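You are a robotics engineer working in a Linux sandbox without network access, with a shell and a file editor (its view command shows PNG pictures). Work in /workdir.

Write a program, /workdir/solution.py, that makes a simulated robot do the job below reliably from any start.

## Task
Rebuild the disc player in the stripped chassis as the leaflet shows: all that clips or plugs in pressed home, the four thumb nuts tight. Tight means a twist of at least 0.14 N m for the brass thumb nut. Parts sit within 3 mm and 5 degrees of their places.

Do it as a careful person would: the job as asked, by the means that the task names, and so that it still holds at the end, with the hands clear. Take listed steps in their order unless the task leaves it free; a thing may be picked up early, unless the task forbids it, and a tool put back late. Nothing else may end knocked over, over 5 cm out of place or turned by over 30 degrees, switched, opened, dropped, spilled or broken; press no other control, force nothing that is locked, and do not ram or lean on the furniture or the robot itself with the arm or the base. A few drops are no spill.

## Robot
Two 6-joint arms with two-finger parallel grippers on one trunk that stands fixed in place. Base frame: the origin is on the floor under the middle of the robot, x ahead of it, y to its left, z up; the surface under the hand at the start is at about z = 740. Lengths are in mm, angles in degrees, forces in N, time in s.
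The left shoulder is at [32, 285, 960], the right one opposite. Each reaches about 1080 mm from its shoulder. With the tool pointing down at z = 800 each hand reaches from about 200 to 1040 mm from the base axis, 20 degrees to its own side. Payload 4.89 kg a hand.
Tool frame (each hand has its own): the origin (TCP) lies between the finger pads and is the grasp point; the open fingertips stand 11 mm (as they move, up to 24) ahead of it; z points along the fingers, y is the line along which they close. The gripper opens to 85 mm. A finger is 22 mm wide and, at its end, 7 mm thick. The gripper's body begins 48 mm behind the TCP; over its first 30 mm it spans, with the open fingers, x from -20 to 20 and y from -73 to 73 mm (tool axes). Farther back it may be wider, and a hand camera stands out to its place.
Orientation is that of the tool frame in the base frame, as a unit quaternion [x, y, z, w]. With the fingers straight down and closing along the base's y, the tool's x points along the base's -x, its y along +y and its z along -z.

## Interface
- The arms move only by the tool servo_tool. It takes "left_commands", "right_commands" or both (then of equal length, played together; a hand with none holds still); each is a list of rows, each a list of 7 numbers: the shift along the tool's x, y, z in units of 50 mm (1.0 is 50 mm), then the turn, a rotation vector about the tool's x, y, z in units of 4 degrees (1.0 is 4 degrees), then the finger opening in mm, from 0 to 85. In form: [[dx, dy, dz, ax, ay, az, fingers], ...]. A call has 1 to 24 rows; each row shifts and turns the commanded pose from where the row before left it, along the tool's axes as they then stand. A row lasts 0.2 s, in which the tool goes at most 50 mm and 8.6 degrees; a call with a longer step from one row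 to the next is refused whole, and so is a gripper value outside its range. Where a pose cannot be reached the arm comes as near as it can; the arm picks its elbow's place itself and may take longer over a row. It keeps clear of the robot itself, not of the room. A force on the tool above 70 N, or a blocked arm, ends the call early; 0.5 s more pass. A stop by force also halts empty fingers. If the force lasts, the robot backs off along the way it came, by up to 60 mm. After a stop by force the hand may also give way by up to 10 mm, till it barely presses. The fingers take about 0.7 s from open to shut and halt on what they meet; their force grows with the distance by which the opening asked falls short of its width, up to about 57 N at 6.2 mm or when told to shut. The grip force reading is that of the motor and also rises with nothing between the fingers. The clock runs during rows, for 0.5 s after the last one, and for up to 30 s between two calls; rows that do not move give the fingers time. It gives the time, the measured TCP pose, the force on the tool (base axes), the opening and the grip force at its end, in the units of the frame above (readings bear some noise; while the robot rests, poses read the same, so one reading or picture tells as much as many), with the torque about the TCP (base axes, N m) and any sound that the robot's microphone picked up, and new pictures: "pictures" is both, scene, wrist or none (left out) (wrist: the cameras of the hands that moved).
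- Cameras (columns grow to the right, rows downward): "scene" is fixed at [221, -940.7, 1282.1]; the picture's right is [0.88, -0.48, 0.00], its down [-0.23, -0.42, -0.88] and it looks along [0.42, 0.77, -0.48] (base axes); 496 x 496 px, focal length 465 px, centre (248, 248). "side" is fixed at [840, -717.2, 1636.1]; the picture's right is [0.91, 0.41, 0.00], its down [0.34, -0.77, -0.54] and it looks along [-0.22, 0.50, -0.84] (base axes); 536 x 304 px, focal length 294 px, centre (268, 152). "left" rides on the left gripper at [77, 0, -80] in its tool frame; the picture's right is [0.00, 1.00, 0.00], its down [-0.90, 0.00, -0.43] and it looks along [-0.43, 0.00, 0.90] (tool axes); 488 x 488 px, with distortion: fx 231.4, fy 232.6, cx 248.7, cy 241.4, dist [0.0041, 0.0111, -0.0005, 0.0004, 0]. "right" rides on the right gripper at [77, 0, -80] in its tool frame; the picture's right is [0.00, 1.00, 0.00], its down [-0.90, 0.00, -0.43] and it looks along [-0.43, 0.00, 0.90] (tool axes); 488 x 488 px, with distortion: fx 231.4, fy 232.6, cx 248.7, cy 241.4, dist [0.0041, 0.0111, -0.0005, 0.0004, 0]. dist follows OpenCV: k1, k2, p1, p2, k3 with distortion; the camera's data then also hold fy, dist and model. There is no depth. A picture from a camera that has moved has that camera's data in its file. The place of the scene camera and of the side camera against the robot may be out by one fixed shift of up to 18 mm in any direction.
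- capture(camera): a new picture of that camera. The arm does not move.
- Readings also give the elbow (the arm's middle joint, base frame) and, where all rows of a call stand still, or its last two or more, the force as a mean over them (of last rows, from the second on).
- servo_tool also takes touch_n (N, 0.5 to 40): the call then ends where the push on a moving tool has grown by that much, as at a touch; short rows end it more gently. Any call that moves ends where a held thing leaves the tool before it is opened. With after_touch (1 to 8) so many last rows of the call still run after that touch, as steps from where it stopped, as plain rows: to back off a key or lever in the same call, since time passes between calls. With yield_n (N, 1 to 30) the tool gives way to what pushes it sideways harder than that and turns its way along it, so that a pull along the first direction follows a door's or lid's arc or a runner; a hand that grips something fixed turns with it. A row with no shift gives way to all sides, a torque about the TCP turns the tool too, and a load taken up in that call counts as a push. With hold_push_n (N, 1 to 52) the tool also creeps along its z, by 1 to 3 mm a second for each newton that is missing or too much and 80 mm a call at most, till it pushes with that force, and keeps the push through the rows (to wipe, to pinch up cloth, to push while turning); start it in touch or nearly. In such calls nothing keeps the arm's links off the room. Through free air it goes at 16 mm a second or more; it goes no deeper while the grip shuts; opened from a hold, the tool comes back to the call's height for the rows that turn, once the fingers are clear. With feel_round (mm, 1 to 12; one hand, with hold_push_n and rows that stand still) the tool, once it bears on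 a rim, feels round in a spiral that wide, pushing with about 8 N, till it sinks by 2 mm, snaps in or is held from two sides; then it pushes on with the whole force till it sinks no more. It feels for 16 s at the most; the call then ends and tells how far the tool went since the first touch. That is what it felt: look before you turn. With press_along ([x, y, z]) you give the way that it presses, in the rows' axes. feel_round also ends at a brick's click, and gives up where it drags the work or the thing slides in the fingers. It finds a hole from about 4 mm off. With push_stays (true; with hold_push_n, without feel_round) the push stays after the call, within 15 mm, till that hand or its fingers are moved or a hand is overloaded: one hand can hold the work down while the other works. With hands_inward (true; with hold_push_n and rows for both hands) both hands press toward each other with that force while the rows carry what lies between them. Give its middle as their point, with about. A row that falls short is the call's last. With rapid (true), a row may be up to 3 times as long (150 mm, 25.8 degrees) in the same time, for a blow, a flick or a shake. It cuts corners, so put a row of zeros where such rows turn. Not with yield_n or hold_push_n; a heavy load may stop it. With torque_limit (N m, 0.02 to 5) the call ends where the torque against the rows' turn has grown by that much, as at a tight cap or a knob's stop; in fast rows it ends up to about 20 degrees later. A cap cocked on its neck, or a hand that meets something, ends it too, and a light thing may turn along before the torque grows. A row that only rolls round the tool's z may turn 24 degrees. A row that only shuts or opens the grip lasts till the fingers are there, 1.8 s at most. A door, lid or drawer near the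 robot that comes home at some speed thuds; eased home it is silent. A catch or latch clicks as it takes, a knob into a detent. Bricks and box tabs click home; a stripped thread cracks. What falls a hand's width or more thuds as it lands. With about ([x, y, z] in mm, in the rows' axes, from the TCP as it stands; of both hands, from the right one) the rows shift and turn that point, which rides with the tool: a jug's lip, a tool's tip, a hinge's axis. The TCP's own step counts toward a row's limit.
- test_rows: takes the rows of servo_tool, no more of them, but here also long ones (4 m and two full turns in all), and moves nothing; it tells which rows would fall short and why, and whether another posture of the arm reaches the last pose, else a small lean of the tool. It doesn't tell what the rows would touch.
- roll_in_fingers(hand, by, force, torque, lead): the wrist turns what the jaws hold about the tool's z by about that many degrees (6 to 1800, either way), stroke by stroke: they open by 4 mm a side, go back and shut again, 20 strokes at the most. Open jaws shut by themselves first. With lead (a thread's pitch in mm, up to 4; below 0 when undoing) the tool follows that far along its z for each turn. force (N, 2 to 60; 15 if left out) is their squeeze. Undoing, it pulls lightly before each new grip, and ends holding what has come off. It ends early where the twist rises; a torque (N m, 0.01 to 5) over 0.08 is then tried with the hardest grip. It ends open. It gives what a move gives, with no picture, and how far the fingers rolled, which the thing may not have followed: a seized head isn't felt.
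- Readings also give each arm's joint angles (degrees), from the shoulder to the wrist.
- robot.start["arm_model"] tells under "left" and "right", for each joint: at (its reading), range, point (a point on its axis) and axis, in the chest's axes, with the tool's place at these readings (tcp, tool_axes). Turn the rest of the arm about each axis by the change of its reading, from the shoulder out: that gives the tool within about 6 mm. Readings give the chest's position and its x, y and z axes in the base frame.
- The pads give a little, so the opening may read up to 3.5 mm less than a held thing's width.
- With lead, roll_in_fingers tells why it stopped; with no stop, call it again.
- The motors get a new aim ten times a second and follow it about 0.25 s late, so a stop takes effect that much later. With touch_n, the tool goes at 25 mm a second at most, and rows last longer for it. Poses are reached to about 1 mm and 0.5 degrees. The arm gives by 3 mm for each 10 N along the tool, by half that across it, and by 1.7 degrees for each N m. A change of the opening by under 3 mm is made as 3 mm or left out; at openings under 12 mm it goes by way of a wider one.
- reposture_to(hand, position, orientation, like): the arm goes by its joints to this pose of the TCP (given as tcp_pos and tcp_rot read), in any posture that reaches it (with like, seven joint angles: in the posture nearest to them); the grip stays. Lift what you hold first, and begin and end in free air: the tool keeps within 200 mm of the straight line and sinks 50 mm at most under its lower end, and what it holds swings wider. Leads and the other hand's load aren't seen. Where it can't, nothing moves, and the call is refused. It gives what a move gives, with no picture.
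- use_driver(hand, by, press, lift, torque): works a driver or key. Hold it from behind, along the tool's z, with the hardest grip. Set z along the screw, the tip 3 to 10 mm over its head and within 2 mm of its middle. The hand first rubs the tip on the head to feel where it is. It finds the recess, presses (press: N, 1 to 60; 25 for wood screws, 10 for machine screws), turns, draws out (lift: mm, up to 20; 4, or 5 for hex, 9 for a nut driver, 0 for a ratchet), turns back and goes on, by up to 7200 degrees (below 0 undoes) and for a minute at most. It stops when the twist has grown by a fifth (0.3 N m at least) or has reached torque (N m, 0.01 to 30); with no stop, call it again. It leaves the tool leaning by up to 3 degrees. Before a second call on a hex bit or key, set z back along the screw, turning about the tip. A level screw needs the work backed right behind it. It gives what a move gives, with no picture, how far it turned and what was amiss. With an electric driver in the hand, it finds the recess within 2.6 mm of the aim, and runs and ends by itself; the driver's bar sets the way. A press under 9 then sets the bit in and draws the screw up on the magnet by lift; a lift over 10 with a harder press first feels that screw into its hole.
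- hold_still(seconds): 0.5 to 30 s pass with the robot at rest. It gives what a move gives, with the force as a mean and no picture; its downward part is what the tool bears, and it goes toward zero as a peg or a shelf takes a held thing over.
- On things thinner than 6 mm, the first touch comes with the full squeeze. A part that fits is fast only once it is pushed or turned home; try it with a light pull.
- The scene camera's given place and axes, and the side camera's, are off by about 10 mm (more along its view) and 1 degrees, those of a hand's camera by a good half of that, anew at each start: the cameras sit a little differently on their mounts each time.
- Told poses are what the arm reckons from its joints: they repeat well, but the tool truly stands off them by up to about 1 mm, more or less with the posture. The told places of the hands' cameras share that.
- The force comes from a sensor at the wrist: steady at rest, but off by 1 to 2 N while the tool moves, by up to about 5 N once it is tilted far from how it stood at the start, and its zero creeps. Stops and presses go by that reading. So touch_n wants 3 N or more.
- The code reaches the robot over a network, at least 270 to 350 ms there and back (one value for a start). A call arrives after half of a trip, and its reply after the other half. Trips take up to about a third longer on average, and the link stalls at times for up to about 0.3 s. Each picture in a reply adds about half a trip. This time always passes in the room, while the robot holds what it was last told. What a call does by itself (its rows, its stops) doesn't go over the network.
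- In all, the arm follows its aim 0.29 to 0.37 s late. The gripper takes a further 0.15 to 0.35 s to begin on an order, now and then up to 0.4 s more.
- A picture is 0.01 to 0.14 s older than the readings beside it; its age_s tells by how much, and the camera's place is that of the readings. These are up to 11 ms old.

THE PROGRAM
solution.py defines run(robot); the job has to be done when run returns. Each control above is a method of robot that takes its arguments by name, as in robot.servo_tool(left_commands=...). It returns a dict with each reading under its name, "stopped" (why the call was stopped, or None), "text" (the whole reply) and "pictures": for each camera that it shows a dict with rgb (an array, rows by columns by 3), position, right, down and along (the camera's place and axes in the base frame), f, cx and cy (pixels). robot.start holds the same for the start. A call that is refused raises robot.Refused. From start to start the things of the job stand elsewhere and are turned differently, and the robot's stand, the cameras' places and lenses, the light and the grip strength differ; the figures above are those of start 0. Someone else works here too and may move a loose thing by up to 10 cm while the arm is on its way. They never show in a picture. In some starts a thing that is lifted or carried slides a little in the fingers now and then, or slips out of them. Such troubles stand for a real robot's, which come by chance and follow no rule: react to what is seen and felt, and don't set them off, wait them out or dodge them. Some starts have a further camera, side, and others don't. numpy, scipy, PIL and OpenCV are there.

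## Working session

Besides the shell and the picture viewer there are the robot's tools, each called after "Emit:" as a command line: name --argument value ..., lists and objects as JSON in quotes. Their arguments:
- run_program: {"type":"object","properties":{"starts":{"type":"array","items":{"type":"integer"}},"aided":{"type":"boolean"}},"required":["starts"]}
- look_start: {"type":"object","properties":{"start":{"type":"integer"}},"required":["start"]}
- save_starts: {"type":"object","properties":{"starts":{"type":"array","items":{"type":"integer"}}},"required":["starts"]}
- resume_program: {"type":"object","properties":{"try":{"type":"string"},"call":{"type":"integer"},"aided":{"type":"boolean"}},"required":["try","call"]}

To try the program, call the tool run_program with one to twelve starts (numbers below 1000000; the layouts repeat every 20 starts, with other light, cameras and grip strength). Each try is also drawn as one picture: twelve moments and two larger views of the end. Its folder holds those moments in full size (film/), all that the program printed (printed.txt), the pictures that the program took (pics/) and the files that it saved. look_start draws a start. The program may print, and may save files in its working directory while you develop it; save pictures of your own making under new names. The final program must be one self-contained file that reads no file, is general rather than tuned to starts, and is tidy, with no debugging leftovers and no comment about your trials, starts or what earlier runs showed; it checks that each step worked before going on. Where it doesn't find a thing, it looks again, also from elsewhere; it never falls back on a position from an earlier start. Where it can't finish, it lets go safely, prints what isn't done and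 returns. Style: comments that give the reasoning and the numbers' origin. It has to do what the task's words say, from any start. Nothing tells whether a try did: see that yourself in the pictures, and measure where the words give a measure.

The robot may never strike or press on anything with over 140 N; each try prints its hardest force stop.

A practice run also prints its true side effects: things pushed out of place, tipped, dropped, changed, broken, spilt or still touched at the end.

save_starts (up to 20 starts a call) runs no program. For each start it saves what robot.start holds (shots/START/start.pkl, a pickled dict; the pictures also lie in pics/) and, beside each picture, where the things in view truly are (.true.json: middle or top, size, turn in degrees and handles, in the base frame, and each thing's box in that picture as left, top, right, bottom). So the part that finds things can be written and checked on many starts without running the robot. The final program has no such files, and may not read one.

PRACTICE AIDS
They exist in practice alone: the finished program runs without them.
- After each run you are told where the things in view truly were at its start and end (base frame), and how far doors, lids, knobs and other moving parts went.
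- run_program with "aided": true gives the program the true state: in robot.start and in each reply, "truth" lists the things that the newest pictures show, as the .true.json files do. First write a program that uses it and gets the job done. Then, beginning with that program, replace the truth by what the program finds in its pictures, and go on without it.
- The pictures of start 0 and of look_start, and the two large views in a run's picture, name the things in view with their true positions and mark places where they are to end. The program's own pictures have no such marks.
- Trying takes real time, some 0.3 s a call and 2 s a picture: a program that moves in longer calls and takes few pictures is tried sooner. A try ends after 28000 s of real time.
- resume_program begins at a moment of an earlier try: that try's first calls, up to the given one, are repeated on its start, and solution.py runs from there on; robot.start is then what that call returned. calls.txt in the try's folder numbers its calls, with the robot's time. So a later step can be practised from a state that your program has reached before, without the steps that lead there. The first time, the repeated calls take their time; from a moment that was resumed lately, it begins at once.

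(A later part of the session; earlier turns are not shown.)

```bash
cd /workdir && cat src/f_workplace.py src/g_looking.py src/e_arm.py
```

```text
# ---------------------------------------------------------------------------------------------
# The workplace as the program knows it, and ways through it
# ---------------------------------------------------------------------------------------------

CRUISE = 80  # height of the lowest point on long ways: the finished player is 65 mm high


@dataclass(eq=False)
class Part:
    kind: Kind
    place: object = None  # its pose; None while it has not been found
    home: bool = False

    @contextlib.contextmanager
    def supposed_at(self, place):
        """For planning a move ahead."""
        lying, self.place = self.place, place
        yield
        self.place = lying


def gap(tool, opening, things, limit, load=None):
    """The room left round the hand and its load (solid, pose in the tool), up to limit."""
    moving = [(hand(round(opening)), tool)] + ([(load[0], tool @ load[1])] if load else [])
    for one, other in itertools.product(moving, things):
        limit = clearance(one, other, limit)
        if limit < -2:
            break
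    return limit


class Workplace:
    def __init__(self):
        # The frame is where the chassis stood at first; the chassis itself is loose and may shift.
        self.frame = self.chassis = shift(650, 0, BENCH + MAT_THICKNESS)  # until it has been seen
        self.leaflet = LEAFLET_PLACE
        self.parts = [Part(KINDS[step.name]) for step in STEPS]
        self.misses, self.decoys = [], []

    def note_miss(self, part):
        """What has thrice passed for a part from afar, but not from near by, is something else."""
        self.misses.append(part.place)
        if sum(part.kind.apart(part.place, place)[0] < 10 for place in self.misses) >= 3:
            self.decoys.append((part.kind.solid, part.place))

    def fixtures(self):
        return ([(solid, self.frame) for solid in (GROUND, HOLDERS, FURNITURE)]
                + [(CHASSIS, self.chassis), (LEAFLET, self.frame @ self.leaflet)])

    def move_chassis(self, place):
        for part in self.parts:
            if part.home:
                part.place = place @ inverse(self.chassis) @ part.place
        self.chassis = place

    def things(self, but=()):
        """All that is known to be there, as (solid, pose); the ground comes first."""
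        return self.fixtures() + [(part.kind.solid, part.place) for part in self.parts
                                  if part.place is not None and part not in but]

    def free_spot(self, side, but, rank=0):
        """The point on one half of the mat that has the most room round it; with a rank, the
        next best ones that lie elsewhere."""
        grid = itertools.product(range(-70, 161, 15), range(240, 391, 15))
        spots = apply(self.frame, [(x, side * y, 12) for x, y in grid])
        room = np.min([solid.distance(apply(inverse(place), spots))
                       for solid, place in self.things(but)[1:]], axis=0)
        # An open hand needs 90 mm, and the arms move most freely 650 mm ahead.
        merit = np.minimum(room, 90) - np.abs(spots[:, 0] - 650) / 20
        for _ in range(rank):
            merit[np.linalg.norm(spots - spots[merit.argmax()], axis=1) < 70] = -np.inf
        return spots[merit.argmax()] - 12 * Z

    def reaches(self, arm, tool):
        """Whether the arm gets to this pose with its links clear of the furniture."""
        joints = arm.joints(tool)
        if joints is None:
            return False
        _, balls = arm.chain(joints)
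        return all((solid.distance(apply(inverse(place), balls[:, :3])) >= balls[:, 3] + 8).all()
                   for solid, place in self.fixtures())

    def free(self, arm, tool, opening, things, room, load=None):
        """Whether the arm gets to this pose with so much room round the hand and its load."""
        return self.reaches(arm, tool) and gap(tool, opening, things, room, load) >= room

    def aloft(self, arm, tool, load, height):
        """The pose lifted till all of hand and load is this far over the mat."""
        moving = [(hand(40), tool)] + ([(load[0], tool @ load[1])] if load else [])
        lowest = min(solid.bottom(place) for solid, place in moving)
        lifted = moved(tool, Z * max(0, self.frame[2, 3] + height - lowest))
        inward = unit((arm.root - tool[:3, 3]) * (1, 1, 0))
        for distance in (0, 30, 60):  # far out, the arm has to draw in to get up
            if arm.joints(moved(lifted, inward * distance)) is not None:
                return moved(lifted, inward * distance)
        return lifted

    def route(self, arm, start, goal, *conditions):
        """Poses that lead from start to goal in free air, or None. Near the shelf the arm may
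        have to go round by the middle of its half of the mat."""
        way = self.leg(arm, start, goal, *conditions)
        if way is None:
            hub = self.frame @ shift(40, arm.sign * 220, 190) @ DOWN
            there = self.leg(arm, start, hub, *conditions)
            on = there and self.leg(arm, hub, goal, *conditions)
            way = on and there + on
        return way

    def leg(self, arm, start, goal, opening, things, load=None):
        """Up, over and down. The middle part runs evenly in the joints, which keeps it inside
        their ranges."""
        near = apart(start, goal)[0] < 130
        for height, room in [(0, 12)] * int(near) + [(CRUISE, 2), (CRUISE + 70, 2)]:
            up, over = (self.aloft(arm, end, load, height) for end in (start, goal))
            ends = arm.joints(up), arm.joints(over)
            if ends[0] is None or ends[1] is None:
                continue
            count = int(max(apart(up, over)[0] / 42, np.abs(ends[1] - ends[0]).max() / 7.5)) + 1
            middle = [arm.chain(joints)[0] for joints in np.linspace(*ends, count + 1)[1:-1]]
            halves = [a @ twist(step_of(inverse(a) @ b) * share)
                      for a, b in ((start, up), (over, goal)) if apart(a, b)[0] > 1
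                      for share in (0.3, 0.6, 1.0)]
            if all(self.free(arm, each, opening, things, room, load) for each in halves + middle):
                # The arm lags its aim by about 0.3 s; a second row at a corner keeps it square.
                return ([up, up] * int(apart(start, up)[0] > 1) + middle
                        + [over, over] * int(apart(over, goal)[0] > 1) + [goal])
        return None
# ---------------------------------------------------------------------------------------------
# Looking round: the chassis, the cameras' seats and the loose parts
# ---------------------------------------------------------------------------------------------

# Where loose parts are looked for, in the player's frame: left of the chassis, right, behind.
AREAS = {1: ((-340, 130), (300, 530)), -1: ((-340, -530), (300, -130)), 0: ((90, -280), (240, 320))}


def missing(parts):
    return [part for part in parts if part.place is None]


class Looking:
    def __init__(self, robot):
        self.robot, self.room = robot, Workplace()
        self.arms = {arm.sign: arm for arm in (Arm(robot, "left"), Arm(robot, "right"))}
        self.active = None

    def travel(self, arm, goal, jaw=None, load=None, but=(), look=False):
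        """Takes an arm to a pose through free air. Only one arm at a time is over the bench."""
        if self.active not in (None, arm):
            self.park(self.active)
        self.active = arm
        opening = arm.opening if jaw is None else jaw
        way = self.room.route(arm, arm.aim, goal, min(opening, 85), self.room.things(but), load)
        if way is None:
            raise Trouble("no free way for the arm")
        if load:  # it comes down by feel, since things may have been moved
            arrived = (arm.move(way[:-1], stride=30)
                       and arm.move([goal], stride=5, rest=1, look=look, touch_n=12))
        else:
            arrived = arm.move(way, jaw, rest=1, look=look)
        if not arrived:
            raise Trouble("the arm was stopped on its way")

    def can_go(self, arm, tool, jaw, room):
        """Whether the empty hand has a way to this pose, and so much room round it there."""
        things = self.room.things()
        return (self.room.free(arm, tool, jaw, things, room)
                and self.room.route(arm, arm.aim, tool, jaw, things) is not None)

    def park(self, arm):
        self.active = None
        self.travel(arm, shift(400, arm.sign * 330, 1000) @ DOWN)
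        self.active = None

    def look_from(self, arm, camera, yaw=0, tilt=12, jaw=85):
        """A view with the camera at or near this point of the player's frame, or None.

        The camera looks 25 degrees toward the fingers, so a tool tilted by 12 degrees sees what
        lies under it best; where that is too far out, the tool leans the other way."""
        frame = self.room.frame
        options = itertools.product((0, -12, -24, -36), (0, -30, -60, -90, 30), (0, -30, -60, -90))
        for lean, dx, dy in sorted(options, key=lambda each: np.hypot(*each[1:]) - 2 * each[0]):
            tool = frame @ turn(Z, yaw) @ turn(Y, tilt + lean) @ DOWN
            spot = apply(frame, np.add(camera, (dx, arm.sign * dy, 0)))
            tool = moved(tool, spot - (tool @ arm.eye.on_tool)[:3, 3])
            if self.can_go(arm, tool, jaw, 8):
                self.travel(arm, tool, jaw, look=True)
                return arm.view()
        return None

    def look_at(self, arm, point, offsets, height=200, tilt=12):
        """Views from a height over the mat, at these level offsets from a point."""
        x, y, _ = apply(inverse(self.room.frame), point)
        views = [self.look_from(arm, (x + dx, y + dy, height), tilt=tilt) for dx, dy in offsets]
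        return [view for view in views if view]

    def get_bearings(self, arm):
        """Finds the chassis and corrects the arm's camera by it. Returns the views taken."""
        start = self.robot.start
        views = [View(start["pictures"][arm.side], arm.eye, start[arm.side + "_opening"])]
        for x, y in ((590, 60), (500, 0), (680, 0), (590, 200)):  # where both arms can work
            self.travel(arm, shift(x, arm.sign * y, BENCH + 300) @ DOWN, 85, look=True)
            views.append(arm.view())
            find_fingers(arm.eye, views[-2:])
            frame, worth = find_chassis(views[-1:])
            if worth > 0.24:  # a chassis scores over 0.3
                break
        else:
            raise Trouble("the chassis was not found")
        self.room.frame = self.room.chassis = frame
        for x, y, yaw, tilt, jaw in ((-90, 20, 0, 0, 60), (-20, 160, -75, 0, 25),
                                     (0, -30, 75, 0, 85), (-140, 120, 0, -12, 85)):
            views.append(self.look_from(arm, (x, arm.sign * y, 200), arm.sign * yaw, tilt, jaw))
        views = [view for view in views[1:] if view]
        self.room.frame = self.room.chassis = calibrate(arm.eye, views, frame)[0]
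        find_cast(arm.eye, views, self.room.frame)
        return views

    def overview(self, arm, place):
        """Two views of a place from in front and above."""
        return self.look_at(arm, place[:3, 3], [(-110, -110), (-110, 110)], tilt=0)

    def see_chassis(self, arm):
        """Finds the chassis anew from above, in case it has been shifted."""
        room = self.room
        views = self.look_at(arm, room.chassis[:3, 3], [(-60, -60), (-60, 60)], 260)
        parts = [(part.kind.solid, inverse(room.chassis) @ part.place)
                 for part in room.parts if part.home]
        for guess in (room.chassis, find_chassis(views)[0]) if views else ():
            place, worth = fit_chassis(guess, views, (14, 6), parts)
            if worth > 0.3:
                room.move_chassis(place)
                break

    def sweep(self, arm, height=220, offset=0):
        """Views that show each spot on an arm's side of the bench from two places or more."""
        stations = [(-240, 270), (-100, 270), (40, 270), (110, 120 + 40 * arm.sign), (180, 270),
                    (180, 400), (40, 400), (-100, 400), (-240, 400)]
        return self.look_at(arm, self.room.frame[:3, 3],
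                            [(x + offset, arm.sign * (y - offset)) for x, y in stations], height)

    def find(self, parts, views, area, fallen=False, hints=()):
        """Looks for these parts in an area of the player's frame and near the hinted poses, and
        notes those that show. For the bench the chassis is blanked out of the pictures; if they
        may have fallen, its inside is searched as well, and last of all what lies askew."""
        if not views:
            return
        room, hiders = self.room, [(LEAFLET, self.room.frame @ self.room.leaflet)]
        outside = Relief(views, room.frame, area, hiders + [(CHASSIS, room.chassis)])
        rounds = [[(outside, on_the_bench)]]
        if fallen:
            whole = Relief(views, room.frame, area, hiders)
            rounds = [[(outside, on_the_bench), (whole, in_the_chassis)], [(whole, askew)]]
        for kind, ways in itertools.product(KINDS.values(), rounds):
            wanted = [part for part in missing(parts) if part.kind is kind]
            if not wanted:
                continue
            things = [each for each in room.things() if each[0] not in (GROUND, FURNITURE)]
            covers = [each for each in things if each[0] is not HOLDERS]
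            lists = [candidates(kind, [*kind.rests, *kind.falls * fallen], relief,
                                stances(kind, relief, relief.heights(covers)), len(wanted) + 8)
                     for relief, stances in ways]
            spots = filter(None, itertools.chain([hints], *itertools.zip_longest(*lists)))
            found = search(kind, len(wanted), spots, views, things + room.decoys)
            for part, (_, place) in zip(wanted, sorted(found, key=first, reverse=True)):
                part.place = place

    def look_round(self, parts, point, hints=()):
        """Looks for these parts within 130 mm of a point: a thing is moved by 100 mm at most."""
        x, y, _ = apply(inverse(self.room.frame), point)
        views = self.look_at(self.arms[1 if y > 0 else -1], point,
                             [(-70, -35), (-70, 35), (50, 60), (50, -60)])
        self.find(parts, views, ((x - 130, y - 130), (x + 130, y + 130)), True, hints)

    def look_again(self, parts, height):
        """Looks for these parts all over the bench, from other places than the survey's."""
        for side, arm in self.arms.items():
            if missing(parts):
                self.find(parts, self.sweep(arm, height, 35), AREAS[side], True)
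        for x, y in ((130, 130), (130, -90), (0, 90), (0, -90), (-190, 0)):
            if missing(parts):
                self.look_round(parts, apply(self.room.frame, (x, y, 0)))

    def survey(self):
        """Finds the chassis, the leaflet and the loose parts."""
        room, swept = self.room, {0: []}
        self.park(self.arms[-1])
        for side, arm in self.arms.items():
            swept[0] += self.get_bearings(arm)
            swept[side] = self.sweep(arm)
        for side in self.arms:  # a sweep's rear and inner views show what is behind the chassis
            for view in swept[side]:
                x, y, _ = apply(inverse(room.frame), view.camera[:3, 3])
                if x - side * y / 2 > -130:
                    swept[0].append(view)
        leaflet, worth = find_leaflet(swept[0], room.frame)
        if worth > 0.4:
            room.leaflet = inverse(room.frame) @ leaflet
        for side in (0, 1, -1):
            expected = [part for part in room.parts if part.kind.side == side]
            self.find(expected, swept[side], AREAS[side])
        for side in (1, -1):
            if missing(room.parts):
                self.find(room.parts, swept[side], AREAS[side])
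# ---------------------------------------------------------------------------------------------
# One arm: its kinematics, its moves and its camera
# ---------------------------------------------------------------------------------------------

DOWN = pose(rotation=np.diag([-1.0, 1.0, -1.0]))  # fingers down, camera toward the robot


class Trouble(Exception):
    """A step did not work out; it may be tried again."""


class Lost(Trouble):
    """The part is not where it was thought to be."""


class Stuck(Exception):
    """A step did not work out, and trying it again would not help."""


class Eye:
    """A hand camera: told is its pose on the tool as reported, mount the correction to that,
    cast the mat's hue in its pictures."""

    def __init__(self, told):
        self.told, self.mount, self.cast = told, np.eye(4), np.array([-0.2, 0.03])

    @property
    def on_tool(self):
        return self.told @ self.mount


class Arm:
    # Read off robot.start["arm_model"]: link lengths, and how far the upper arm, the forearm
    # and the wrist stand toward the robot's middle from the first joint's axis.
    UPPER, FORE, WRIST, TOOL = 425, 392, 100, 242
    INSETS = 138, 7, 134

    def __init__(self, robot, side):
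        self.robot, self.side = robot, side
        self.sign = 1 if side == "left" else -1
        model = robot.start["arm_model"][side]
        self.root = np.add(robot.start["chest position"], model["point"][0])
        self.limits = np.delete(np.array(model["range"]), 2, axis=0) + (4, -4)  # the third is fixed
        self.snaps, self.bent = 0, False
        self.read(robot.start)
        self.aim, self.jaw = self.tool, min(self.opening, 85)
        self.eye = Eye(inverse(self.tool) @ told_place(robot.start["pictures"][side]))

    def read(self, reply):
        self.reply = reply
        self.tool = pose(reply[self.side + "_tcp_pos"],
                         Rotation.from_quat(reply[self.side + "_tcp_rot"]).as_matrix())
        self.opening = reply[self.side + "_opening"]
        self.force = np.array(reply[self.side + "_contact_force"])
        self.listen(reply)

    def listen(self, reply):
        self.snaps += bool(re.search("^heard.*snap", reply["text"], re.MULTILINE))

    def joints(self, tool):
        """The six joint angles for a tool pose, elbow up, wrist behind; None if out of reach."""
        wrist = tool[:3, 3] - self.TOOL * tool[:3, 2] - self.root
        radius = np.hypot(*wrist[:2])
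        if radius < self.INSETS[2] + 30:
            return None
        heading = np.arctan2(wrist[1], wrist[0]) + self.sign * np.arcsin(self.INSETS[2] / radius)
        ahead = np.array([np.cos(heading), np.sin(heading), 0])
        left = np.cross(Z, ahead)
        link = unit(np.cross(tool[:3, 2], left))
        x, z = (wrist - self.WRIST * link) @ np.array([ahead, Z]).T
        cosine = (x * x + z * z - self.UPPER ** 2 - self.FORE ** 2) / (2 * self.UPPER * self.FORE)
        if abs(cosine) > 0.985:  # a straight elbow cannot follow small moves
            return None
        elbow = np.arccos(cosine)
        shoulder = (np.arctan2(x, z)
                    - np.arctan2(self.FORE * np.sin(elbow), self.UPPER + self.FORE * cosine))
        found = np.degrees([-self.sign * heading, shoulder, elbow,
                            shoulder + elbow + np.arctan2(link[2], link @ ahead),
                            np.arccos(-self.sign * tool[:3, 2] @ left),
                            -self.sign * np.arctan2(link @ tool[:3, 1], -link @ tool[:3, 0])])
        within = (found > self.limits[:, 0]) & (found < self.limits[:, 1])
        supple = 25 < found[4] < 155  # the wrist locks at 0 and 180
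        return found if within.all() and supple else None

    def chain(self, joints):
        """The tool pose at these joint angles, and balls (x, y, z, radius) that cover the arm."""
        frame = pose(self.root) @ turn(Z, -self.sign * joints[0])
        upper = frame @ turn(Y, joints[1])
        fore = upper @ shift(0, 0, self.UPPER) @ turn(Y, joints[2])
        link = fore @ shift(0, -self.sign * self.INSETS[2], self.FORE) @ turn(Y, -joints[3])
        wrist = link @ shift(self.WRIST, 0, 0) @ turn(X, self.sign * (joints[4] - 90))
        tool = wrist @ shift(0, 0, -self.TOOL) @ turn(Z, self.sign * joints[5]) @ DOWN
        a, b, c = -self.sign * np.array(self.INSETS)
        cap = (0, self.sign * 14, self.FORE)
        spans = [(upper, (0, a, 150), (0, a, self.UPPER), 62),
                 (fore, (0, b, 0), (0, b, self.FORE), 48),
                 (fore, (0, self.sign * 10, 0), (0, a, 0), 62),
                 (fore, cap - 70 * Z, cap, 50),
                 (fore, (0, 0, self.FORE), (0, c, self.FORE), 46),
                 (link, (-20, 0, 0), (self.WRIST, 0, 0), 46),
                 (wrist, (0, 0, 20), (0, 0, -60), 46)]
        return tool, np.vstack([np.c_[apply(place, np.linspace(start, end, 8)), np.full(8, radius)]
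                                for place, start, end, radius in spans])

    def rows(self, poses, jaw, stride):
        """servo_tool's rows through these poses, each with the pose that it ends at. A row goes
        stride mm at most, and turns just under the 8.6 degrees allowed."""
        rows, last = [], self.aim
        for goal in poses:
            start, step = last, step_of(inverse(last) @ goal)
            count = max(1, int(np.ceil(np.divide(apart(last, goal), (stride, 8.3)).max())))
            for k in range(1, count + 1):
                here = start @ twist(step * k / count)
                rows.append(([*(step_of(inverse(last) @ here) / (50, 50, 50, 4, 4, 4)), jaw], here))
                last = here
        return rows

    def move(self, poses, jaw=None, stride=48, rest=0, look=False, **options):
        """Moves through the poses and rests for some rows. Tells whether it got to the end."""
        self.jaw = self.jaw if jaw is None else float(np.clip(jaw, 0, 85))
        rows = self.rows(list(poses) + [poses[-1] if poses else self.aim] * rest, self.jaw, stride)
        while rows:
            now, rows = rows[:24], rows[24:]
            commands = {self.side + "_commands": [row for row, _ in now]}
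            pictures = "wrist" if look and not rows else "none"
            self.read(self.robot.servo_tool(**commands, pictures=pictures, **options))
            self.aim = now[-1][1]
            if self.reply["stopped"] or re.search("out of reach|leant on", self.reply["text"]):
                self.aim = self.tool
                if "left the tool" in (self.reply["stopped"] or ""):
                    raise Lost("it slipped out of the fingers")
                return False
        distance, degrees = apart(self.aim, self.tool)
        pushing, free = "hold_push_n" in options, np.linalg.norm(self.force) < 6
        if pushing or (free and (self.bent or distance > 3 or degrees > 1.5)):
            self.aim = self.tool  # the robot has shifted its own aim
        self.bent = pushing or (self.bent and not free)
        return True

    def settle(self, goal, within, yaw=None):
        """Nudges the tool toward a pose, and if a tolerance is given, its yaw as well. The joints
        move in steps worth about 1 mm, so a nudge may do nothing or too much."""
        for _ in range(4):
            miss = goal[:3, 3] - self.tool[:3, 3]
            degrees = step_of(goal @ inverse(self.tool))[5] if yaw else 0
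            if (np.abs(miss) < within).all() and abs(degrees) <= (yaw or 0):
                break
            turned = turn(Z, 0.6 * degrees) @ self.aim
            self.move([pose(self.aim[:3, 3] + 0.6 * miss, turned[:3, :3])])

    def lower(self, distance, force=5, **options):
        """Goes straight down, at 10 mm a second, till it touches. Tells whether it did."""
        return not self.move([moved(self.aim, -distance * Z)], stride=2, touch_n=force, **options)

    def push(self, force, **options):
        """Presses straight down, however the tool leans. Under load the arm bends sideways, by
        1 mm for each 7 N, so it first gives way to what is left of that from the last push."""
        aside = self.force * (1, 1, 0) / 7 * (self.bent and "feel_round" not in options)
        self.move([moved(self.aim, aside)], rest=3, hold_push_n=force,
                  press_along=list(-self.aim[2, :3]), **options)

    def roll(self, degrees, torque, lead):
        """Screws on what the fingers hold, and leaves them open. Tells whether the twist rose to
        the torque, and how far they rolled."""
        self.read(self.robot.roll_in_fingers(hand=self.side, by=degrees, torque=torque, lead=lead))
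        self.aim, self.jaw = self.tool, self.opening
        text = self.reply["text"]
        return "rose to the torque" in text, abs(float(re.search(r"rolled: (\S+)", text)[1]))

    def view(self):
        """The picture that came with the last move, or a new one."""
        reply = self.reply
        if self.side not in (reply.get("pictures") or {}):
            reply = self.robot.capture(camera=self.side)
            self.listen(reply)
        return View(reply["pictures"][self.side], self.eye, self.opening)
```

```bash
cd /workdir && cat dev/lg.sh; cat dev/x_job.py; grep -n -E "DROP|STEP FAILED|TRUTH|^[a-z ]+: |chassis" runs/039_start126/log.txt | cut -c1-220 | tail -60
```

```text
#!/bin/bash
# dev/lg.sh RUN FROM_CALL [lines]
awk -v n=$2 'f==0 && ($1=="CHECKPOINT" && $2>=n || $1+0>=n && $2 ~ /^t/){f=1} f' /workdir/runs/$1/log.txt | head -${3:-30} | sed 's/ M \[[^]]*\]//; s/hardest press of base, trunk or arm so far: [0-9]* N//; s/the commanded pose now lies.*//' | cut -c1-${W:-210}
# the whole job with logging; RESUME = (checkpoint path, first step) to go on from a checkpoint
exec(open('/workdir/dev/harness.py').read())
import builtins
def print(*a,file=None,**k):
    builtins.print(*a,file=LOG,flush=True)
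TN={'front panel':'black front panel','drive':'black disc drive','decoder board':'green decoder board','mains board':'brown mains board','display':'blue display board','clamp bridge':'grey clamp bridge','cooler':'finned cooler','switch':'mains switch block','tuner':'tuner module','thumb nut':'brass thumb nut','damper':'blue rubber damper','fuse':'white ceramic fuse'}
def true_at(job,part):
    c=apply(part.place,part.kind.solid.centre);ts=[t for t in job.robot.last if t['name']==TN[part.kind.name] and 'centre' in t]
    if not ts: return ''
    t=min(ts,key=lambda t:np.linalg.norm(np.array(t['centre'])-c));return 'truth-belief '+r1(np.array(t['centre'])-c)
def wrap_after(cls,name,after):
    f=getattr(cls,name)
    def g(self,*a,**k):
        r=f(self,*a,**k);after(self,r,*a,**k);return r
    setattr(cls,name,g)
def where(job,part): return r1(apply(inverse(job.room.frame)@part.place,part.kind.solid.centre))+' z'+r1((inverse(job.room.frame)@part.place)[:3,2])
wrap_after(Job,'choose',lambda j,p,s,*a:log('PLAN',s.name,p and f'{p.cost:.1f} {p.arm.side} open {p.opening} grip {gname(p)} -> {p.goal.kind} from {where(j,p.part)}'))
wrap_after(Job,'close_look',lambda j,r,p:log('   seen',r,where(j,p.part),true_at(j,p.part)))
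def rel(arm,tool,t=''): log('     off seat',t,r1(arm.tool[:3,3]-tool[:3,3]),r1(step_of(arm.tool@inverse(tool))[3:]))
wrap_after(Job,'line_up',lambda j,r,s,p:rel(p.arm,r,'hover'))
wrap_after(Job,'sink',lambda j,r,arm,seated,*a:rel(arm,seated,f'sunk {r}'))
wrap_after(Job,'see_seated',lambda j,r,step,plan,*a:log(f'   seated {r:.1f}',true_at(j,plan.part)))
wrap_after(Job,'survey',lambda j,r:(log('frame',r1(j.room.frame[:3,3])),parts(j)))
wrap_after(Job,'look_round',lambda j,r,ps,*a:log('   look_round',[p.place is not None and where(j,p) for p in ps if not p.home]))
wrap_after(Job,'look_again',lambda j,r,ps,h:log('   look_again',[(p.kind.name,p.place is not None) for p in ps if p.place is None]))
_co=Job.carry_out
def co(self,step):
    k=next(i for i,s in enumerate(STEPS) if s is step);save(self,f'step {k} {step.name}');SHOW[0]=1;_co(self,step)
Job.carry_out=co
def find_resume(robot):
    t=robot.start['t']
    if t<1: return None
    for f in sorted(_g.glob('/workdir/runs/*/log.txt'),reverse=True):
        d=os.path.dirname(f)
        if not os.path.exists(d+'/calls.txt'): continue
        T={int(l.split()[0]):float(l.split()[1]) for l in open(d+'/calls.txt') if l[:1].isdigit()}
        for m in re.finditer(r'CHECKPOINT (\d+) step (\d+)',open(f).read()):
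            if abs(T.get(int(m[1]),-9)-t)<0.16 and os.path.exists(f'{d}/ck{m[1]}.pkl'):
                st=pickle.load(open(f'{d}/ck{m[1]}.pkl','rb'))
                if np.linalg.norm(st['arms'][1]['aim'][:3,3]-robot.start['left_tcp_pos'])+np.linalg.norm(st['arms'][-1]['aim'][:3,3]-robot.start['right_tcp_pos'])<8:
                    return f'{d}/ck{m[1]}.pkl',int(m[2]),int(m[2])+int(open('/workdir/dev/resume.txt').read())
    raise SystemExit('no checkpoint')
REL={'mains switch block':[(92.5,138,791)],'brown mains board':[(8,138,785)],'green decoder board':[(15,-128,785)],'white ceramic fuse':[(-32,138,782)],'tuner module':[(23,-159,790)],'finned cooler':[(-26,-126,786)],'black disc drive':[(8,8,791)],'grey clamp bridge':[(8,8,806)],'blue display board':[(-74,-116,781)],'black front panel':[(-91,0,786)],'brass thumb nut':[(*s,788) for s in STUDS],'blue rubber damper':[(*s,769) for s in STUDS]}
def verdict(job):
    if not job.robot.last: return
    T=[]
    for c in ('scene','left','right'): T+=job.robot.capture(camera=c).get('truth') or []
    ch=next((t for t in T if 'chassis' in t['name']),None)
    if not ch: return
    yaw=next((v for k,v in ch.items() if 'yaw' in k or 'turn' in k),-90)+90;F=inverse(shift(*ch['centre'][:2],0)@turn(Z,yaw));out={}
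    for t in T:
        if t['name'] in REL and 'centre' in t:
            e=min((apply(F,t['centre'])-r for r in REL[t['name']]),key=np.linalg.norm)
            if np.linalg.norm(e)>1.6: out[t['name']]=r1(e)
    log('TRUE',out,'unseen',[n for n in REL if not any(t['name']==n for t in T)])
def run(robot):
    RESUME=find_resume(robot);log('RESUME',RESUME)
    if RESUME: job=load(Job,robot,RESUME[0])
    else: px=Proxy(robot);job=px.job=Job(px)
    try:
        if RESUME:
            for step in STEPS[RESUME[1]:RESUME[2]]: job.carry_out(step)
        else: job.work()
    except Exception: log('GAVE UP',traceback.format_exc())
    save(job,'end');job.leave();verdict(job)
    left=[p.kind.name for p in job.room.parts if not p.home];log('RESULT',left);builtins.print('left',len(left),left[:1])
wrap_after(Job,'plan_drag',lambda j,r,p:log('   DRAG',r and r1((r.goal.place-r.start)[:3,3])))
wrap_after(Job,'find_wall',lambda j,r,arm,seat,hold:log('   wall felt',r1(r[:3,3]-seat[:3,3]),'F',r1(arm.force)))
if os.path.exists('/workdir/dev/patch.py'): exec(open('/workdir/dev/patch.py').read())
43:DROP decoder board [-16.1,-231.7,117.5]
46:decoder board: dropped on purpose
120:DROP switch [169.5,342.9,113.0]
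123:switch: dropped on purpose
373:DROP cooler [16.3,-213.5,113.0]
376:cooler: dropped on purpose
417:DROP damper [99.1,350.1,107.0]
420:damper: dropped on purpose
465:DROP damper [-64.3,350.8,153.7]
468:damper: dropped on purpose
620:DROP damper [-46.9,-49.4,105.6]
623:damper: dropped on purpose
882:DROP clamp bridge [162.0,-241.3,113.4]
885:clamp bridge: dropped on purpose
930:DROP display [28.0,-196.3,131.0]
933:display: dropped on purpose
950:display: it slipped out of the fingers
1120:STEP FAILED display Traceback (most recent call last):
1127:TRUTH [('blue display board', '[-48.4,-218.3,5.4]')]
1144:DROP front panel [120.6,25.7,136.8]
1147:front panel: dropped on purpose
1161:STEP FAILED front panel Traceback (most recent call last):
1171:TRUTH [('black front panel', '[112.9,33.5,5.3]')]
```

```bash
cd /workdir && sed -n 930,1175p runs/039_start126/log.txt | sed 's/ M \[[^]]*\]//; s/hardest press of base, trunk or arm so far: [0-9]* N//; s/the commanded pose now lies.*//' | cut -c1-170 | grep -v -E "^ *[0-9]+ t.*(capture)" | head -150
```

```text
DROP display [28.0,-196.3,131.0]
  630 t2218 r 3r j46  @ [28.1,-196.3,131.0] F [1.9,-0.7,0.4] o 45.6 0.0 
  631 t2220 r 1r j0  @ [28.1,-196.3,131.0] F [1.9,-0.3,0.3] o 0.0 46.4 
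display: dropped on purpose
  633 t2225 r 13r j85  @ [18.8,-234.9,99.0] F [1.2,-0.3,0.4] o 85.1 0.0 
   look_round ['[-22.1,-214.6,5.3] z[0.3,1.0,-0.0]']
   DRAG [-60.6,-35.0,0.0]
PLAN display 163.5 left open 0 grip None -> drag from [-22.1,-214.6,5.3] z[0.3,1.0,-0.0]
    fit#339 DISPLAY 2 v d [-0.35,0.74,-1.06] [-0.0,-0.5,-0.2] w 0.41
    fit#340 DISPLAY 2 v d [0.03,0.01,-0.18] [0.1,-0.2,-0.0] w 0.41
    fit#341 DISPLAY 2 v d [-0.33,0.77,-1.07] [-1.5,-0.2,-0.2] w 0.41
    fit#342 DISPLAY 2 v d [0.03,-0.01,-0.18] [-0.2,-0.1,-0.0] w 0.41
    fit#343 DISPLAY 1 v d [-0.0,0.01,-0.0] [0.0,0.0,0.0] w 0.40
    fit#344 DISPLAY 2 v d [-0.06,0.04,-0.05] [-0.0,-0.0,0.0] w 0.40
   seen True [-22.5,-213.8,4.7] z[0.3,1.0,-0.0] truth-belief [0.0,-0.5,0.7]
  641 t2252 l 2r j0  @ [-21.9,-210.7,48.2] F [-3.1,13.0,5.9] o 2.5 52.7 
  642 t2253 l 8r j0 {'touch_n': 3} @ [-21.9,-210.7,48.2] F [-1.2,1.2,1.5] o 2.5 53.2 r3 TOUCH
  643 t2259 l 24r j0 {'hold_push_n': 4} @ [-57.2,-232.6,48.1] F [9.4,7.4,3.9] o 2.9 53.3 
  644 t2262 l 11r j0 {'hold_push_n': 4} @ [-76.2,-244.5,46.4] F [7.7,8.5,2.4] o 2.9 52.8 
  646 t2269 l 24r j0  @ [-174.2,302.1,275.7] F [-1.5,-0.5,0.4] o 0.0 46.6 heard: thud | r22 the held thing left the tool; the commanded pose is now the measured one
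display: it slipped out of the fingers
  647 t2272 l 8r j85  @ [-185.8,268.6,102.3] F [-1.5,0.2,0.9] o 85.1 0.1 
   look_round [False]
PLAN display None
   look_again []
   DRAG [-60.6,-35.0,0.0]
PLAN display 163.4 right open 0 grip None -> drag from [-41.0,-219.2,5.2] z[-0.4,-0.9,-0.0]
    fit#345 DISPLAY 1 v d [0.08,-0.13,0.02] [-0.3,-0.2,0.0] w 0.44
    fit#346 DISPLAY 1 v d [-0.01,-0.01,-0.01] [-0.2,-0.0,-0.0] w 0.43
    fit#347 DISPLAY 1 v d [0.06,-0.14,-0.01] [0.1,-0.1,0.0] w 0.44
    fit#348 DISPLAY 1 v d [-0.0,0.0,0.01] [0.1,-0.0,-0.0] w 0.44
    fit#349 DISPLAY 1 v d [0.0,0.0,-0.0] [-0.0,0.0,0.0] w 0.43
    fit#350 DISPLAY 1 v d [0.03,-0.01,0.04] [-0.0,-0.0,-0.0] w 0.43
   seen True [-40.9,-219.3,4.8] z[-0.4,-0.9,0.0] truth-belief [-0.6,0.0,0.6]
  671 t2407 r 3r j0  @ [-40.4,-218.2,45.8] F [1.8,-0.4,0.3] o 0.0 46.6 
  672 t2409 r 8r j0 {'touch_n': 3} @ [-40.4,-218.9,34.2] F [1.9,-0.8,1.2] o 0.0 47.7 r8 TOUCH
  673 t2415 r 24r j0 {'hold_push_n': 4} @ [-81.2,-242.9,27.3] F [1.8,-0.4,0.6] o 0.0 46.6 
  674 t2418 r 12r j0 {'hold_push_n': 4} @ [-101.1,-254.7,24.3] F [4.1,0.7,3.2] o 0.0 46.2 
  676 t2422 r 5r j85  @ [-74.6,-258.3,99.9] F [1.6,-0.3,0.3] o 85.1 0.0 
   look_round ['[-41.3,-218.9,5.5] z[0.4,0.9,-0.0]']
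   DRAG [-60.6,-35.0,0.0]
PLAN display 163.0 right open 0 grip None -> drag from [-41.3,-218.9,5.5] z[0.4,0.9,-0.0]
    fit#351 DISPLAY 2 v d [0.11,0.07,-0.5] [0.3,-0.1,0.0] w 0.41
    fit#352 DISPLAY 2 v d [0.01,0.01,-0.08] [0.1,-0.1,-0.0] w 0.41
    fit#353 DISPLAY 2 v d [0.12,0.08,-0.5] [-0.4,-0.7,0.0] w 0.41
    fit#354 DISPLAY 2 v d [0.01,0.0,-0.07] [0.0,-0.1,-0.0] w 0.41
    fit#355 DISPLAY 1 v d [-0.03,0.01,-0.01] [0.0,0.0,-0.0] w 0.39
    fit#356 DISPLAY 2 v d [0.05,-0.02,0.06] [-0.0,-0.0,0.0] w 0.40
   seen True [-41.1,-218.8,4.8] z[0.4,0.9,-0.0] truth-belief [-0.4,0.5,0.6]
  682 t2439 r 2r j0  @ [-40.8,-218.2,46.2] F [1.6,-0.7,0.6] o 0.0 33.2 
  683 t2442 r 8r j0 {'touch_n': 3} @ [-40.5,-218.1,34.3] F [1.7,0.0,1.6] o 0.0 48.2 r8 TOUCH
  684 t2448 r 24r j0 {'hold_push_n': 4} @ [-81.5,-242.6,27.2] F [2.1,0.0,0.6] o 0.0 33.1 
  685 t2451 r 12r j0 {'hold_push_n': 4} @ [-101.6,-254.0,24.2] F [4.0,0.9,3.7] o 0.0 33.0 
  687 t2455 r 5r j85  @ [-88.3,-292.1,99.6] F [1.6,0.1,0.0] o 85.1 0.1 
   look_round ['[-41.8,-218.3,5.8] z[-0.4,-0.9,0.0]']
   DRAG [-60.6,-35.0,0.0]
PLAN display 162.2 right open 0 grip None -> drag from [-41.8,-218.3,5.8] z[-0.4,-0.9,0.0]
    fit#357 DISPLAY 2 v d [0.19,-0.15,0.02] [0.3,0.5,0.0] w 0.38
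    fit#358 DISPLAY 2 v d [0.01,0.01,-0.0] [0.1,-0.0,-0.0] w 0.38
    fit#359 DISPLAY 2 v d [0.21,-0.12,-0.03] [-1.3,0.4,0.0] w 0.37
    fit#360 DISPLAY 2 v d [-0.01,-0.02,0.02] [-0.3,0.2,0.0] w 0.37
    fit#361 DISPLAY 1 v d [0.03,0.07,0.01] [-0.0,-0.0,-0.0] w 0.39
    fit#362 DISPLAY 2 v d [0.17,0.06,0.11] [-0.0,-0.0,-0.0] w 0.35
   seen True [-41.5,-218.4,4.8] z[-0.4,-0.9,0.0] truth-belief [0.0,0.1,0.5]
  693 t2472 r 2r j0  @ [-41.3,-219.0,46.0] F [1.7,0.2,0.8] o 0.0 46.1 
  694 t2475 r 8r j0 {'touch_n': 3} @ [-41.3,-218.8,34.2] F [1.6,-0.3,1.3] o 0.0 46.3 r8 TOUCH
  695 t2480 r 24r j0 {'hold_push_n': 4} @ [-81.9,-242.6,27.9] F [1.8,-0.5,0.5] o 0.0 47.1 
  696 t2484 r 12r j0 {'hold_push_n': 4} @ [-101.0,-253.7,24.3] F [5.6,2.8,5.4] o 0.0 46.2 
  698 t2488 r 5r j85  @ [-74.7,-257.8,99.8] F [1.6,0.0,0.2] o 85.1 0.0 
   look_round ['[-42.6,-218.3,5.5] z[0.4,0.9,-0.0]']
   DRAG [-60.6,-35.0,0.0]
PLAN display 162.3 right open 0 grip None -> drag from [-42.6,-218.3,5.5] z[0.4,0.9,-0.0]
    fit#363 DISPLAY 2 v d [0.28,-0.25,-0.04] [-0.1,0.3,-0.0] w 0.39
    fit#364 DISPLAY 2 v d [-0.0,0.0,-0.02] [-0.0,-0.0,-0.0] w 0.39
    fit#365 DISPLAY 2 v d [0.29,-0.24,-0.06] [-0.7,0.0,0.0] w 0.39
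    fit#366 DISPLAY 2 v d [-0.01,-0.01,0.02] [-0.1,0.1,-0.0] w 0.39
    fit#367 DISPLAY 1 v d [0.01,0.11,-0.0] [-0.0,0.0,0.0] w 0.39
    fit#368 DISPLAY 2 v d [0.13,0.04,0.12] [-0.0,-0.0,0.0] w 0.37
   seen True [-42.2,-218.5,4.8] z[0.4,0.9,-0.0] truth-belief [-0.2,0.2,0.5]
  704 t2505 r 2r j0  @ [-42.0,-219.1,46.3] F [1.9,-0.4,0.3] o 0.0 42.9 
  705 t2508 r 8r j0 {'touch_n': 3} @ [-42.3,-218.7,34.4] F [2.1,0.1,1.6] o 0.0 47.7 r8 TOUCH
  706 t2513 r 24r j0 {'hold_push_n': 4} @ [-82.8,-243.0,28.2] F [2.3,-0.2,0.6] o 0.0 42.6 
  707 t2517 r 12r j0 {'hold_push_n': 4} @ [-102.7,-254.2,24.3] F [3.6,1.5,3.6] o 0.0 42.9 
  709 t2521 r 5r j85  @ [-90.3,-290.6,100.1] F [1.5,0.5,0.5] o 85.1 0.1 
   look_round ['[-43.1,-218.2,5.4] z[-0.4,-0.9,0.0]']
   DRAG [-60.6,-35.0,0.0]
PLAN display 162.4 right open 0 grip None -> drag from [-43.1,-218.2,5.4] z[-0.4,-0.9,0.0]
    fit#369 DISPLAY 2 v d [0.23,-0.26,-0.42] [0.6,-0.4,0.0] w 0.41
    fit#370 DISPLAY 2 v d [0.02,0.01,-0.1] [0.2,-0.2,-0.0] w 0.41
    fit#371 DISPLAY 2 v d [0.25,-0.24,-0.46] [-0.7,-0.5,0.0] w 0.41
    fit#372 DISPLAY 2 v d [-0.0,-0.01,-0.05] [-0.1,-0.0,-0.0] w 0.41
    fit#373 DISPLAY 1 v d [-0.04,0.05,-0.01] [0.0,0.0,-0.0] w 0.39
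    fit#374 DISPLAY 2 v d [0.07,-0.03,0.07] [-0.0,-0.0,0.0] w 0.41
   seen True [-42.8,-218.4,4.8] z[-0.4,-0.9,0.0] truth-belief [-0.6,0.1,0.6]
  715 t2538 r 2r j0  @ [-43.7,-218.1,46.0] F [1.9,-0.3,0.5] o 0.0 46.6 
  716 t2540 r 8r j0 {'touch_n': 3} @ [-42.9,-218.3,34.2] F [1.6,0.2,1.3] o 0.0 46.3 r8 TOUCH
  717 t2546 r 24r j0 {'hold_push_n': 4} @ [-83.8,-242.0,28.0] F [1.8,-0.3,0.8] o 0.0 46.3 
  718 t2550 r 12r j0 {'hold_push_n': 4} @ [-104.1,-253.1,24.4] F [4.1,0.9,3.3] o 0.0 47.0 
  720 t2554 r 5r j85  @ [-76.8,-257.8,99.3] F [1.6,0.0,0.5] o 85.1 0.0 
   look_round ['[-43.8,-218.3,5.5] z[0.4,0.9,-0.0]']
   DRAG [-60.6,-35.0,0.0]
PLAN display 162.7 right open 0 grip None -> drag from [-43.8,-218.3,5.5] z[0.4,0.9,-0.0]
    fit#375 DISPLAY 2 v d [0.24,-0.04,-0.24] [0.2,0.1,-0.0] w 0.37
    fit#376 DISPLAY 2 v d [0.01,0.0,-0.04] [0.1,-0.1,0.0] w 0.37
    fit#377 DISPLAY 2 v d [0.25,-0.03,-0.23] [-0.5,-0.3,-0.0] w 0.37
    fit#378 DISPLAY 2 v d [0.01,-0.01,-0.04] [-0.1,0.0,-0.0] w 0.37
    fit#379 DISPLAY 1 v d [-0.01,0.09,-0.0] [-0.0,0.0,-0.0] w 0.37
    fit#380 DISPLAY 2 v d [0.1,0.0,0.09] [-0.0,-0.0,0.0] w 0.37
   seen True [-43.5,-218.3,4.8] z[0.4,0.9,-0.0] truth-belief [0.0,0.0,0.6]
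  726 t2571 r 2r j0  @ [-43.4,-218.7,45.6] F [1.8,-0.1,0.6] o 0.0 46.5 
  727 t2573 r 8r j0 {'touch_n': 3} @ [-43.3,-218.8,34.4] F [2.2,-0.2,0.7] o 0.0 47.3 r8 TOUCH
  728 t2579 r 24r j0 {'hold_push_n': 4} @ [-84.3,-242.3,28.2] F [2.0,0.2,0.6] o 0.0 46.8 
  729 t2582 r 12r j0 {'hold_push_n': 4} @ [-103.5,-253.9,24.4] F [5.4,2.5,5.7] o 0.0 46.3 
  731 t2586 r 5r j85  @ [-90.6,-291.9,99.7] F [1.7,-0.1,0.2] o 85.1 0.0 
   look_round ['[-44.6,-218.2,5.6] z[-0.4,-0.9,0.0]']
   DRAG [-60.6,-35.0,0.0]
PLAN display 162.3 right open 0 grip None -> drag from [-44.6,-218.2,5.6] z[-0.4,-0.9,0.0]
    fit#381 DISPLAY 2 v d [0.36,-0.04,-0.6] [0.9,-0.7,0.1] w 0.40
    fit#382 DISPLAY 2 v d [0.02,0.01,-0.08] [0.3,-0.2,-0.0] w 0.40
    fit#383 DISPLAY 2 v d [0.38,-0.01,-0.62] [-0.9,-0.3,0.0] w 0.40
    fit#384 DISPLAY 2 v d [0.0,-0.0,-0.07] [-0.2,-0.0,0.0] w 0.40
    fit#385 DISPLAY 1 v d [-0.04,0.0,-0.0] [0.0,0.0,-0.0] w 0.37
    fit#386 DISPLAY 2 v d [0.06,-0.02,0.07] [-0.0,-0.0,0.0] w 0.40
   seen True [-44.1,-218.2,4.8] z[-0.4,-0.9,0.0] truth-belief [-0.3,-0.1,0.6]
  737 t2603 r 2r j0  @ [-44.0,-219.3,46.0] F [1.7,-0.4,0.2] o 0.0 46.7 
  738 t2605 r 8r j0 {'touch_n': 3} @ [-43.9,-219.4,34.1] F [1.4,0.0,1.1] o 0.0 46.2 r8 TOUCH
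  739 t2611 r 24r j0 {'hold_push_n': 4} @ [-84.6,-242.6,27.5] F [2.1,0.2,0.5] o 0.0 46.5 
  740 t2614 r 12r j0 {'hold_push_n': 4} @ [-104.7,-254.2,24.5] F [4.0,1.5,3.7] o 0.0 46.7 
  742 t2618 r 5r j85  @ [-78.1,-257.6,99.1] F [1.3,-0.2,0.5] o 85.1 0.0 
   look_round ['[-45.4,-218.3,5.7] z[0.4,0.9,-0.0]']
   DRAG [-60.6,-35.0,0.0]
PLAN display 162.6 right open 0 grip None -> drag from [-45.4,-218.3,5.7] z[0.4,0.9,-0.0]
    fit#387 DISPLAY 2 v d [0.26,0.12,-0.23] [-0.0,0.1,0.0] w 0.41
    fit#388 DISPLAY 2 v d [0.01,0.0,-0.04] [0.0,-0.0,-0.0] w 0.41
    fit#389 DISPLAY 2 v d [0.28,0.13,-0.24] [-0.7,0.1,0.0] w 0.41
    fit#390 DISPLAY 2 v d [-0.01,-0.01,-0.04] [-0.1,-0.0,-0.0] w 0.41
    fit#391 DISPLAY 1 v d [-0.0,0.05,0.0] [-0.0,0.0,-0.0] w 0.38
    fit#392 DISPLAY 2 v d [0.1,0.03,0.11] [-0.0,-0.0,0.0] w 0.40
   seen True [-45.0,-218.2,4.8] z[0.4,0.9,-0.0] truth-belief [-0.4,-0.1,0.5]
  748 t2636 r 2r j0  @ [-45.0,-218.4,45.5] F [1.8,-0.2,0.5] o 0.0 47.1 
  749 t2638 r 8r j0 {'touch_n': 3} @ [-44.8,-218.6,34.3] F [1.9,-0.2,0.8] o 0.0 47.6 r8 TOUCH
  750 t2644 r 24r j0 {'hold_push_n': 4} @ [-86.3,-242.8,27.4] F [1.6,0.0,1.0] o 0.0 46.7 
  751 t2647 r 12r j0 {'hold_push_n': 4} @ [-105.0,-254.1,24.3] F [5.5,2.2,5.6] o 0.0 46.1 
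  753 t2651 r 5r j85  @ [-92.4,-291.6,99.6] F [1.3,0.0,0.7] o 85.1 0.1 
   look_round ['[-46.4,-218.5,5.8] z[-0.4,-0.9,0.0]']
   DRAG [-60.6,-35.0,0.0]
PLAN display 163.2 right open 0 grip None -> drag from [-46.4,-218.5,5.8] z[-0.4,-0.9,0.0]
    fit#393 DISPLAY 2 v d [0.38,-0.03,-0.57] [0.2,-0.4,-0.1] w 0.37
    fit#394 DISPLAY 2 v d [0.03,0.02,-0.15] [0.2,-0.2,0.0] w 0.37
    fit#395 DISPLAY 2 v d [0.42,0.01,-0.61] [-1.1,-0.0,-0.1] w 0.37
```

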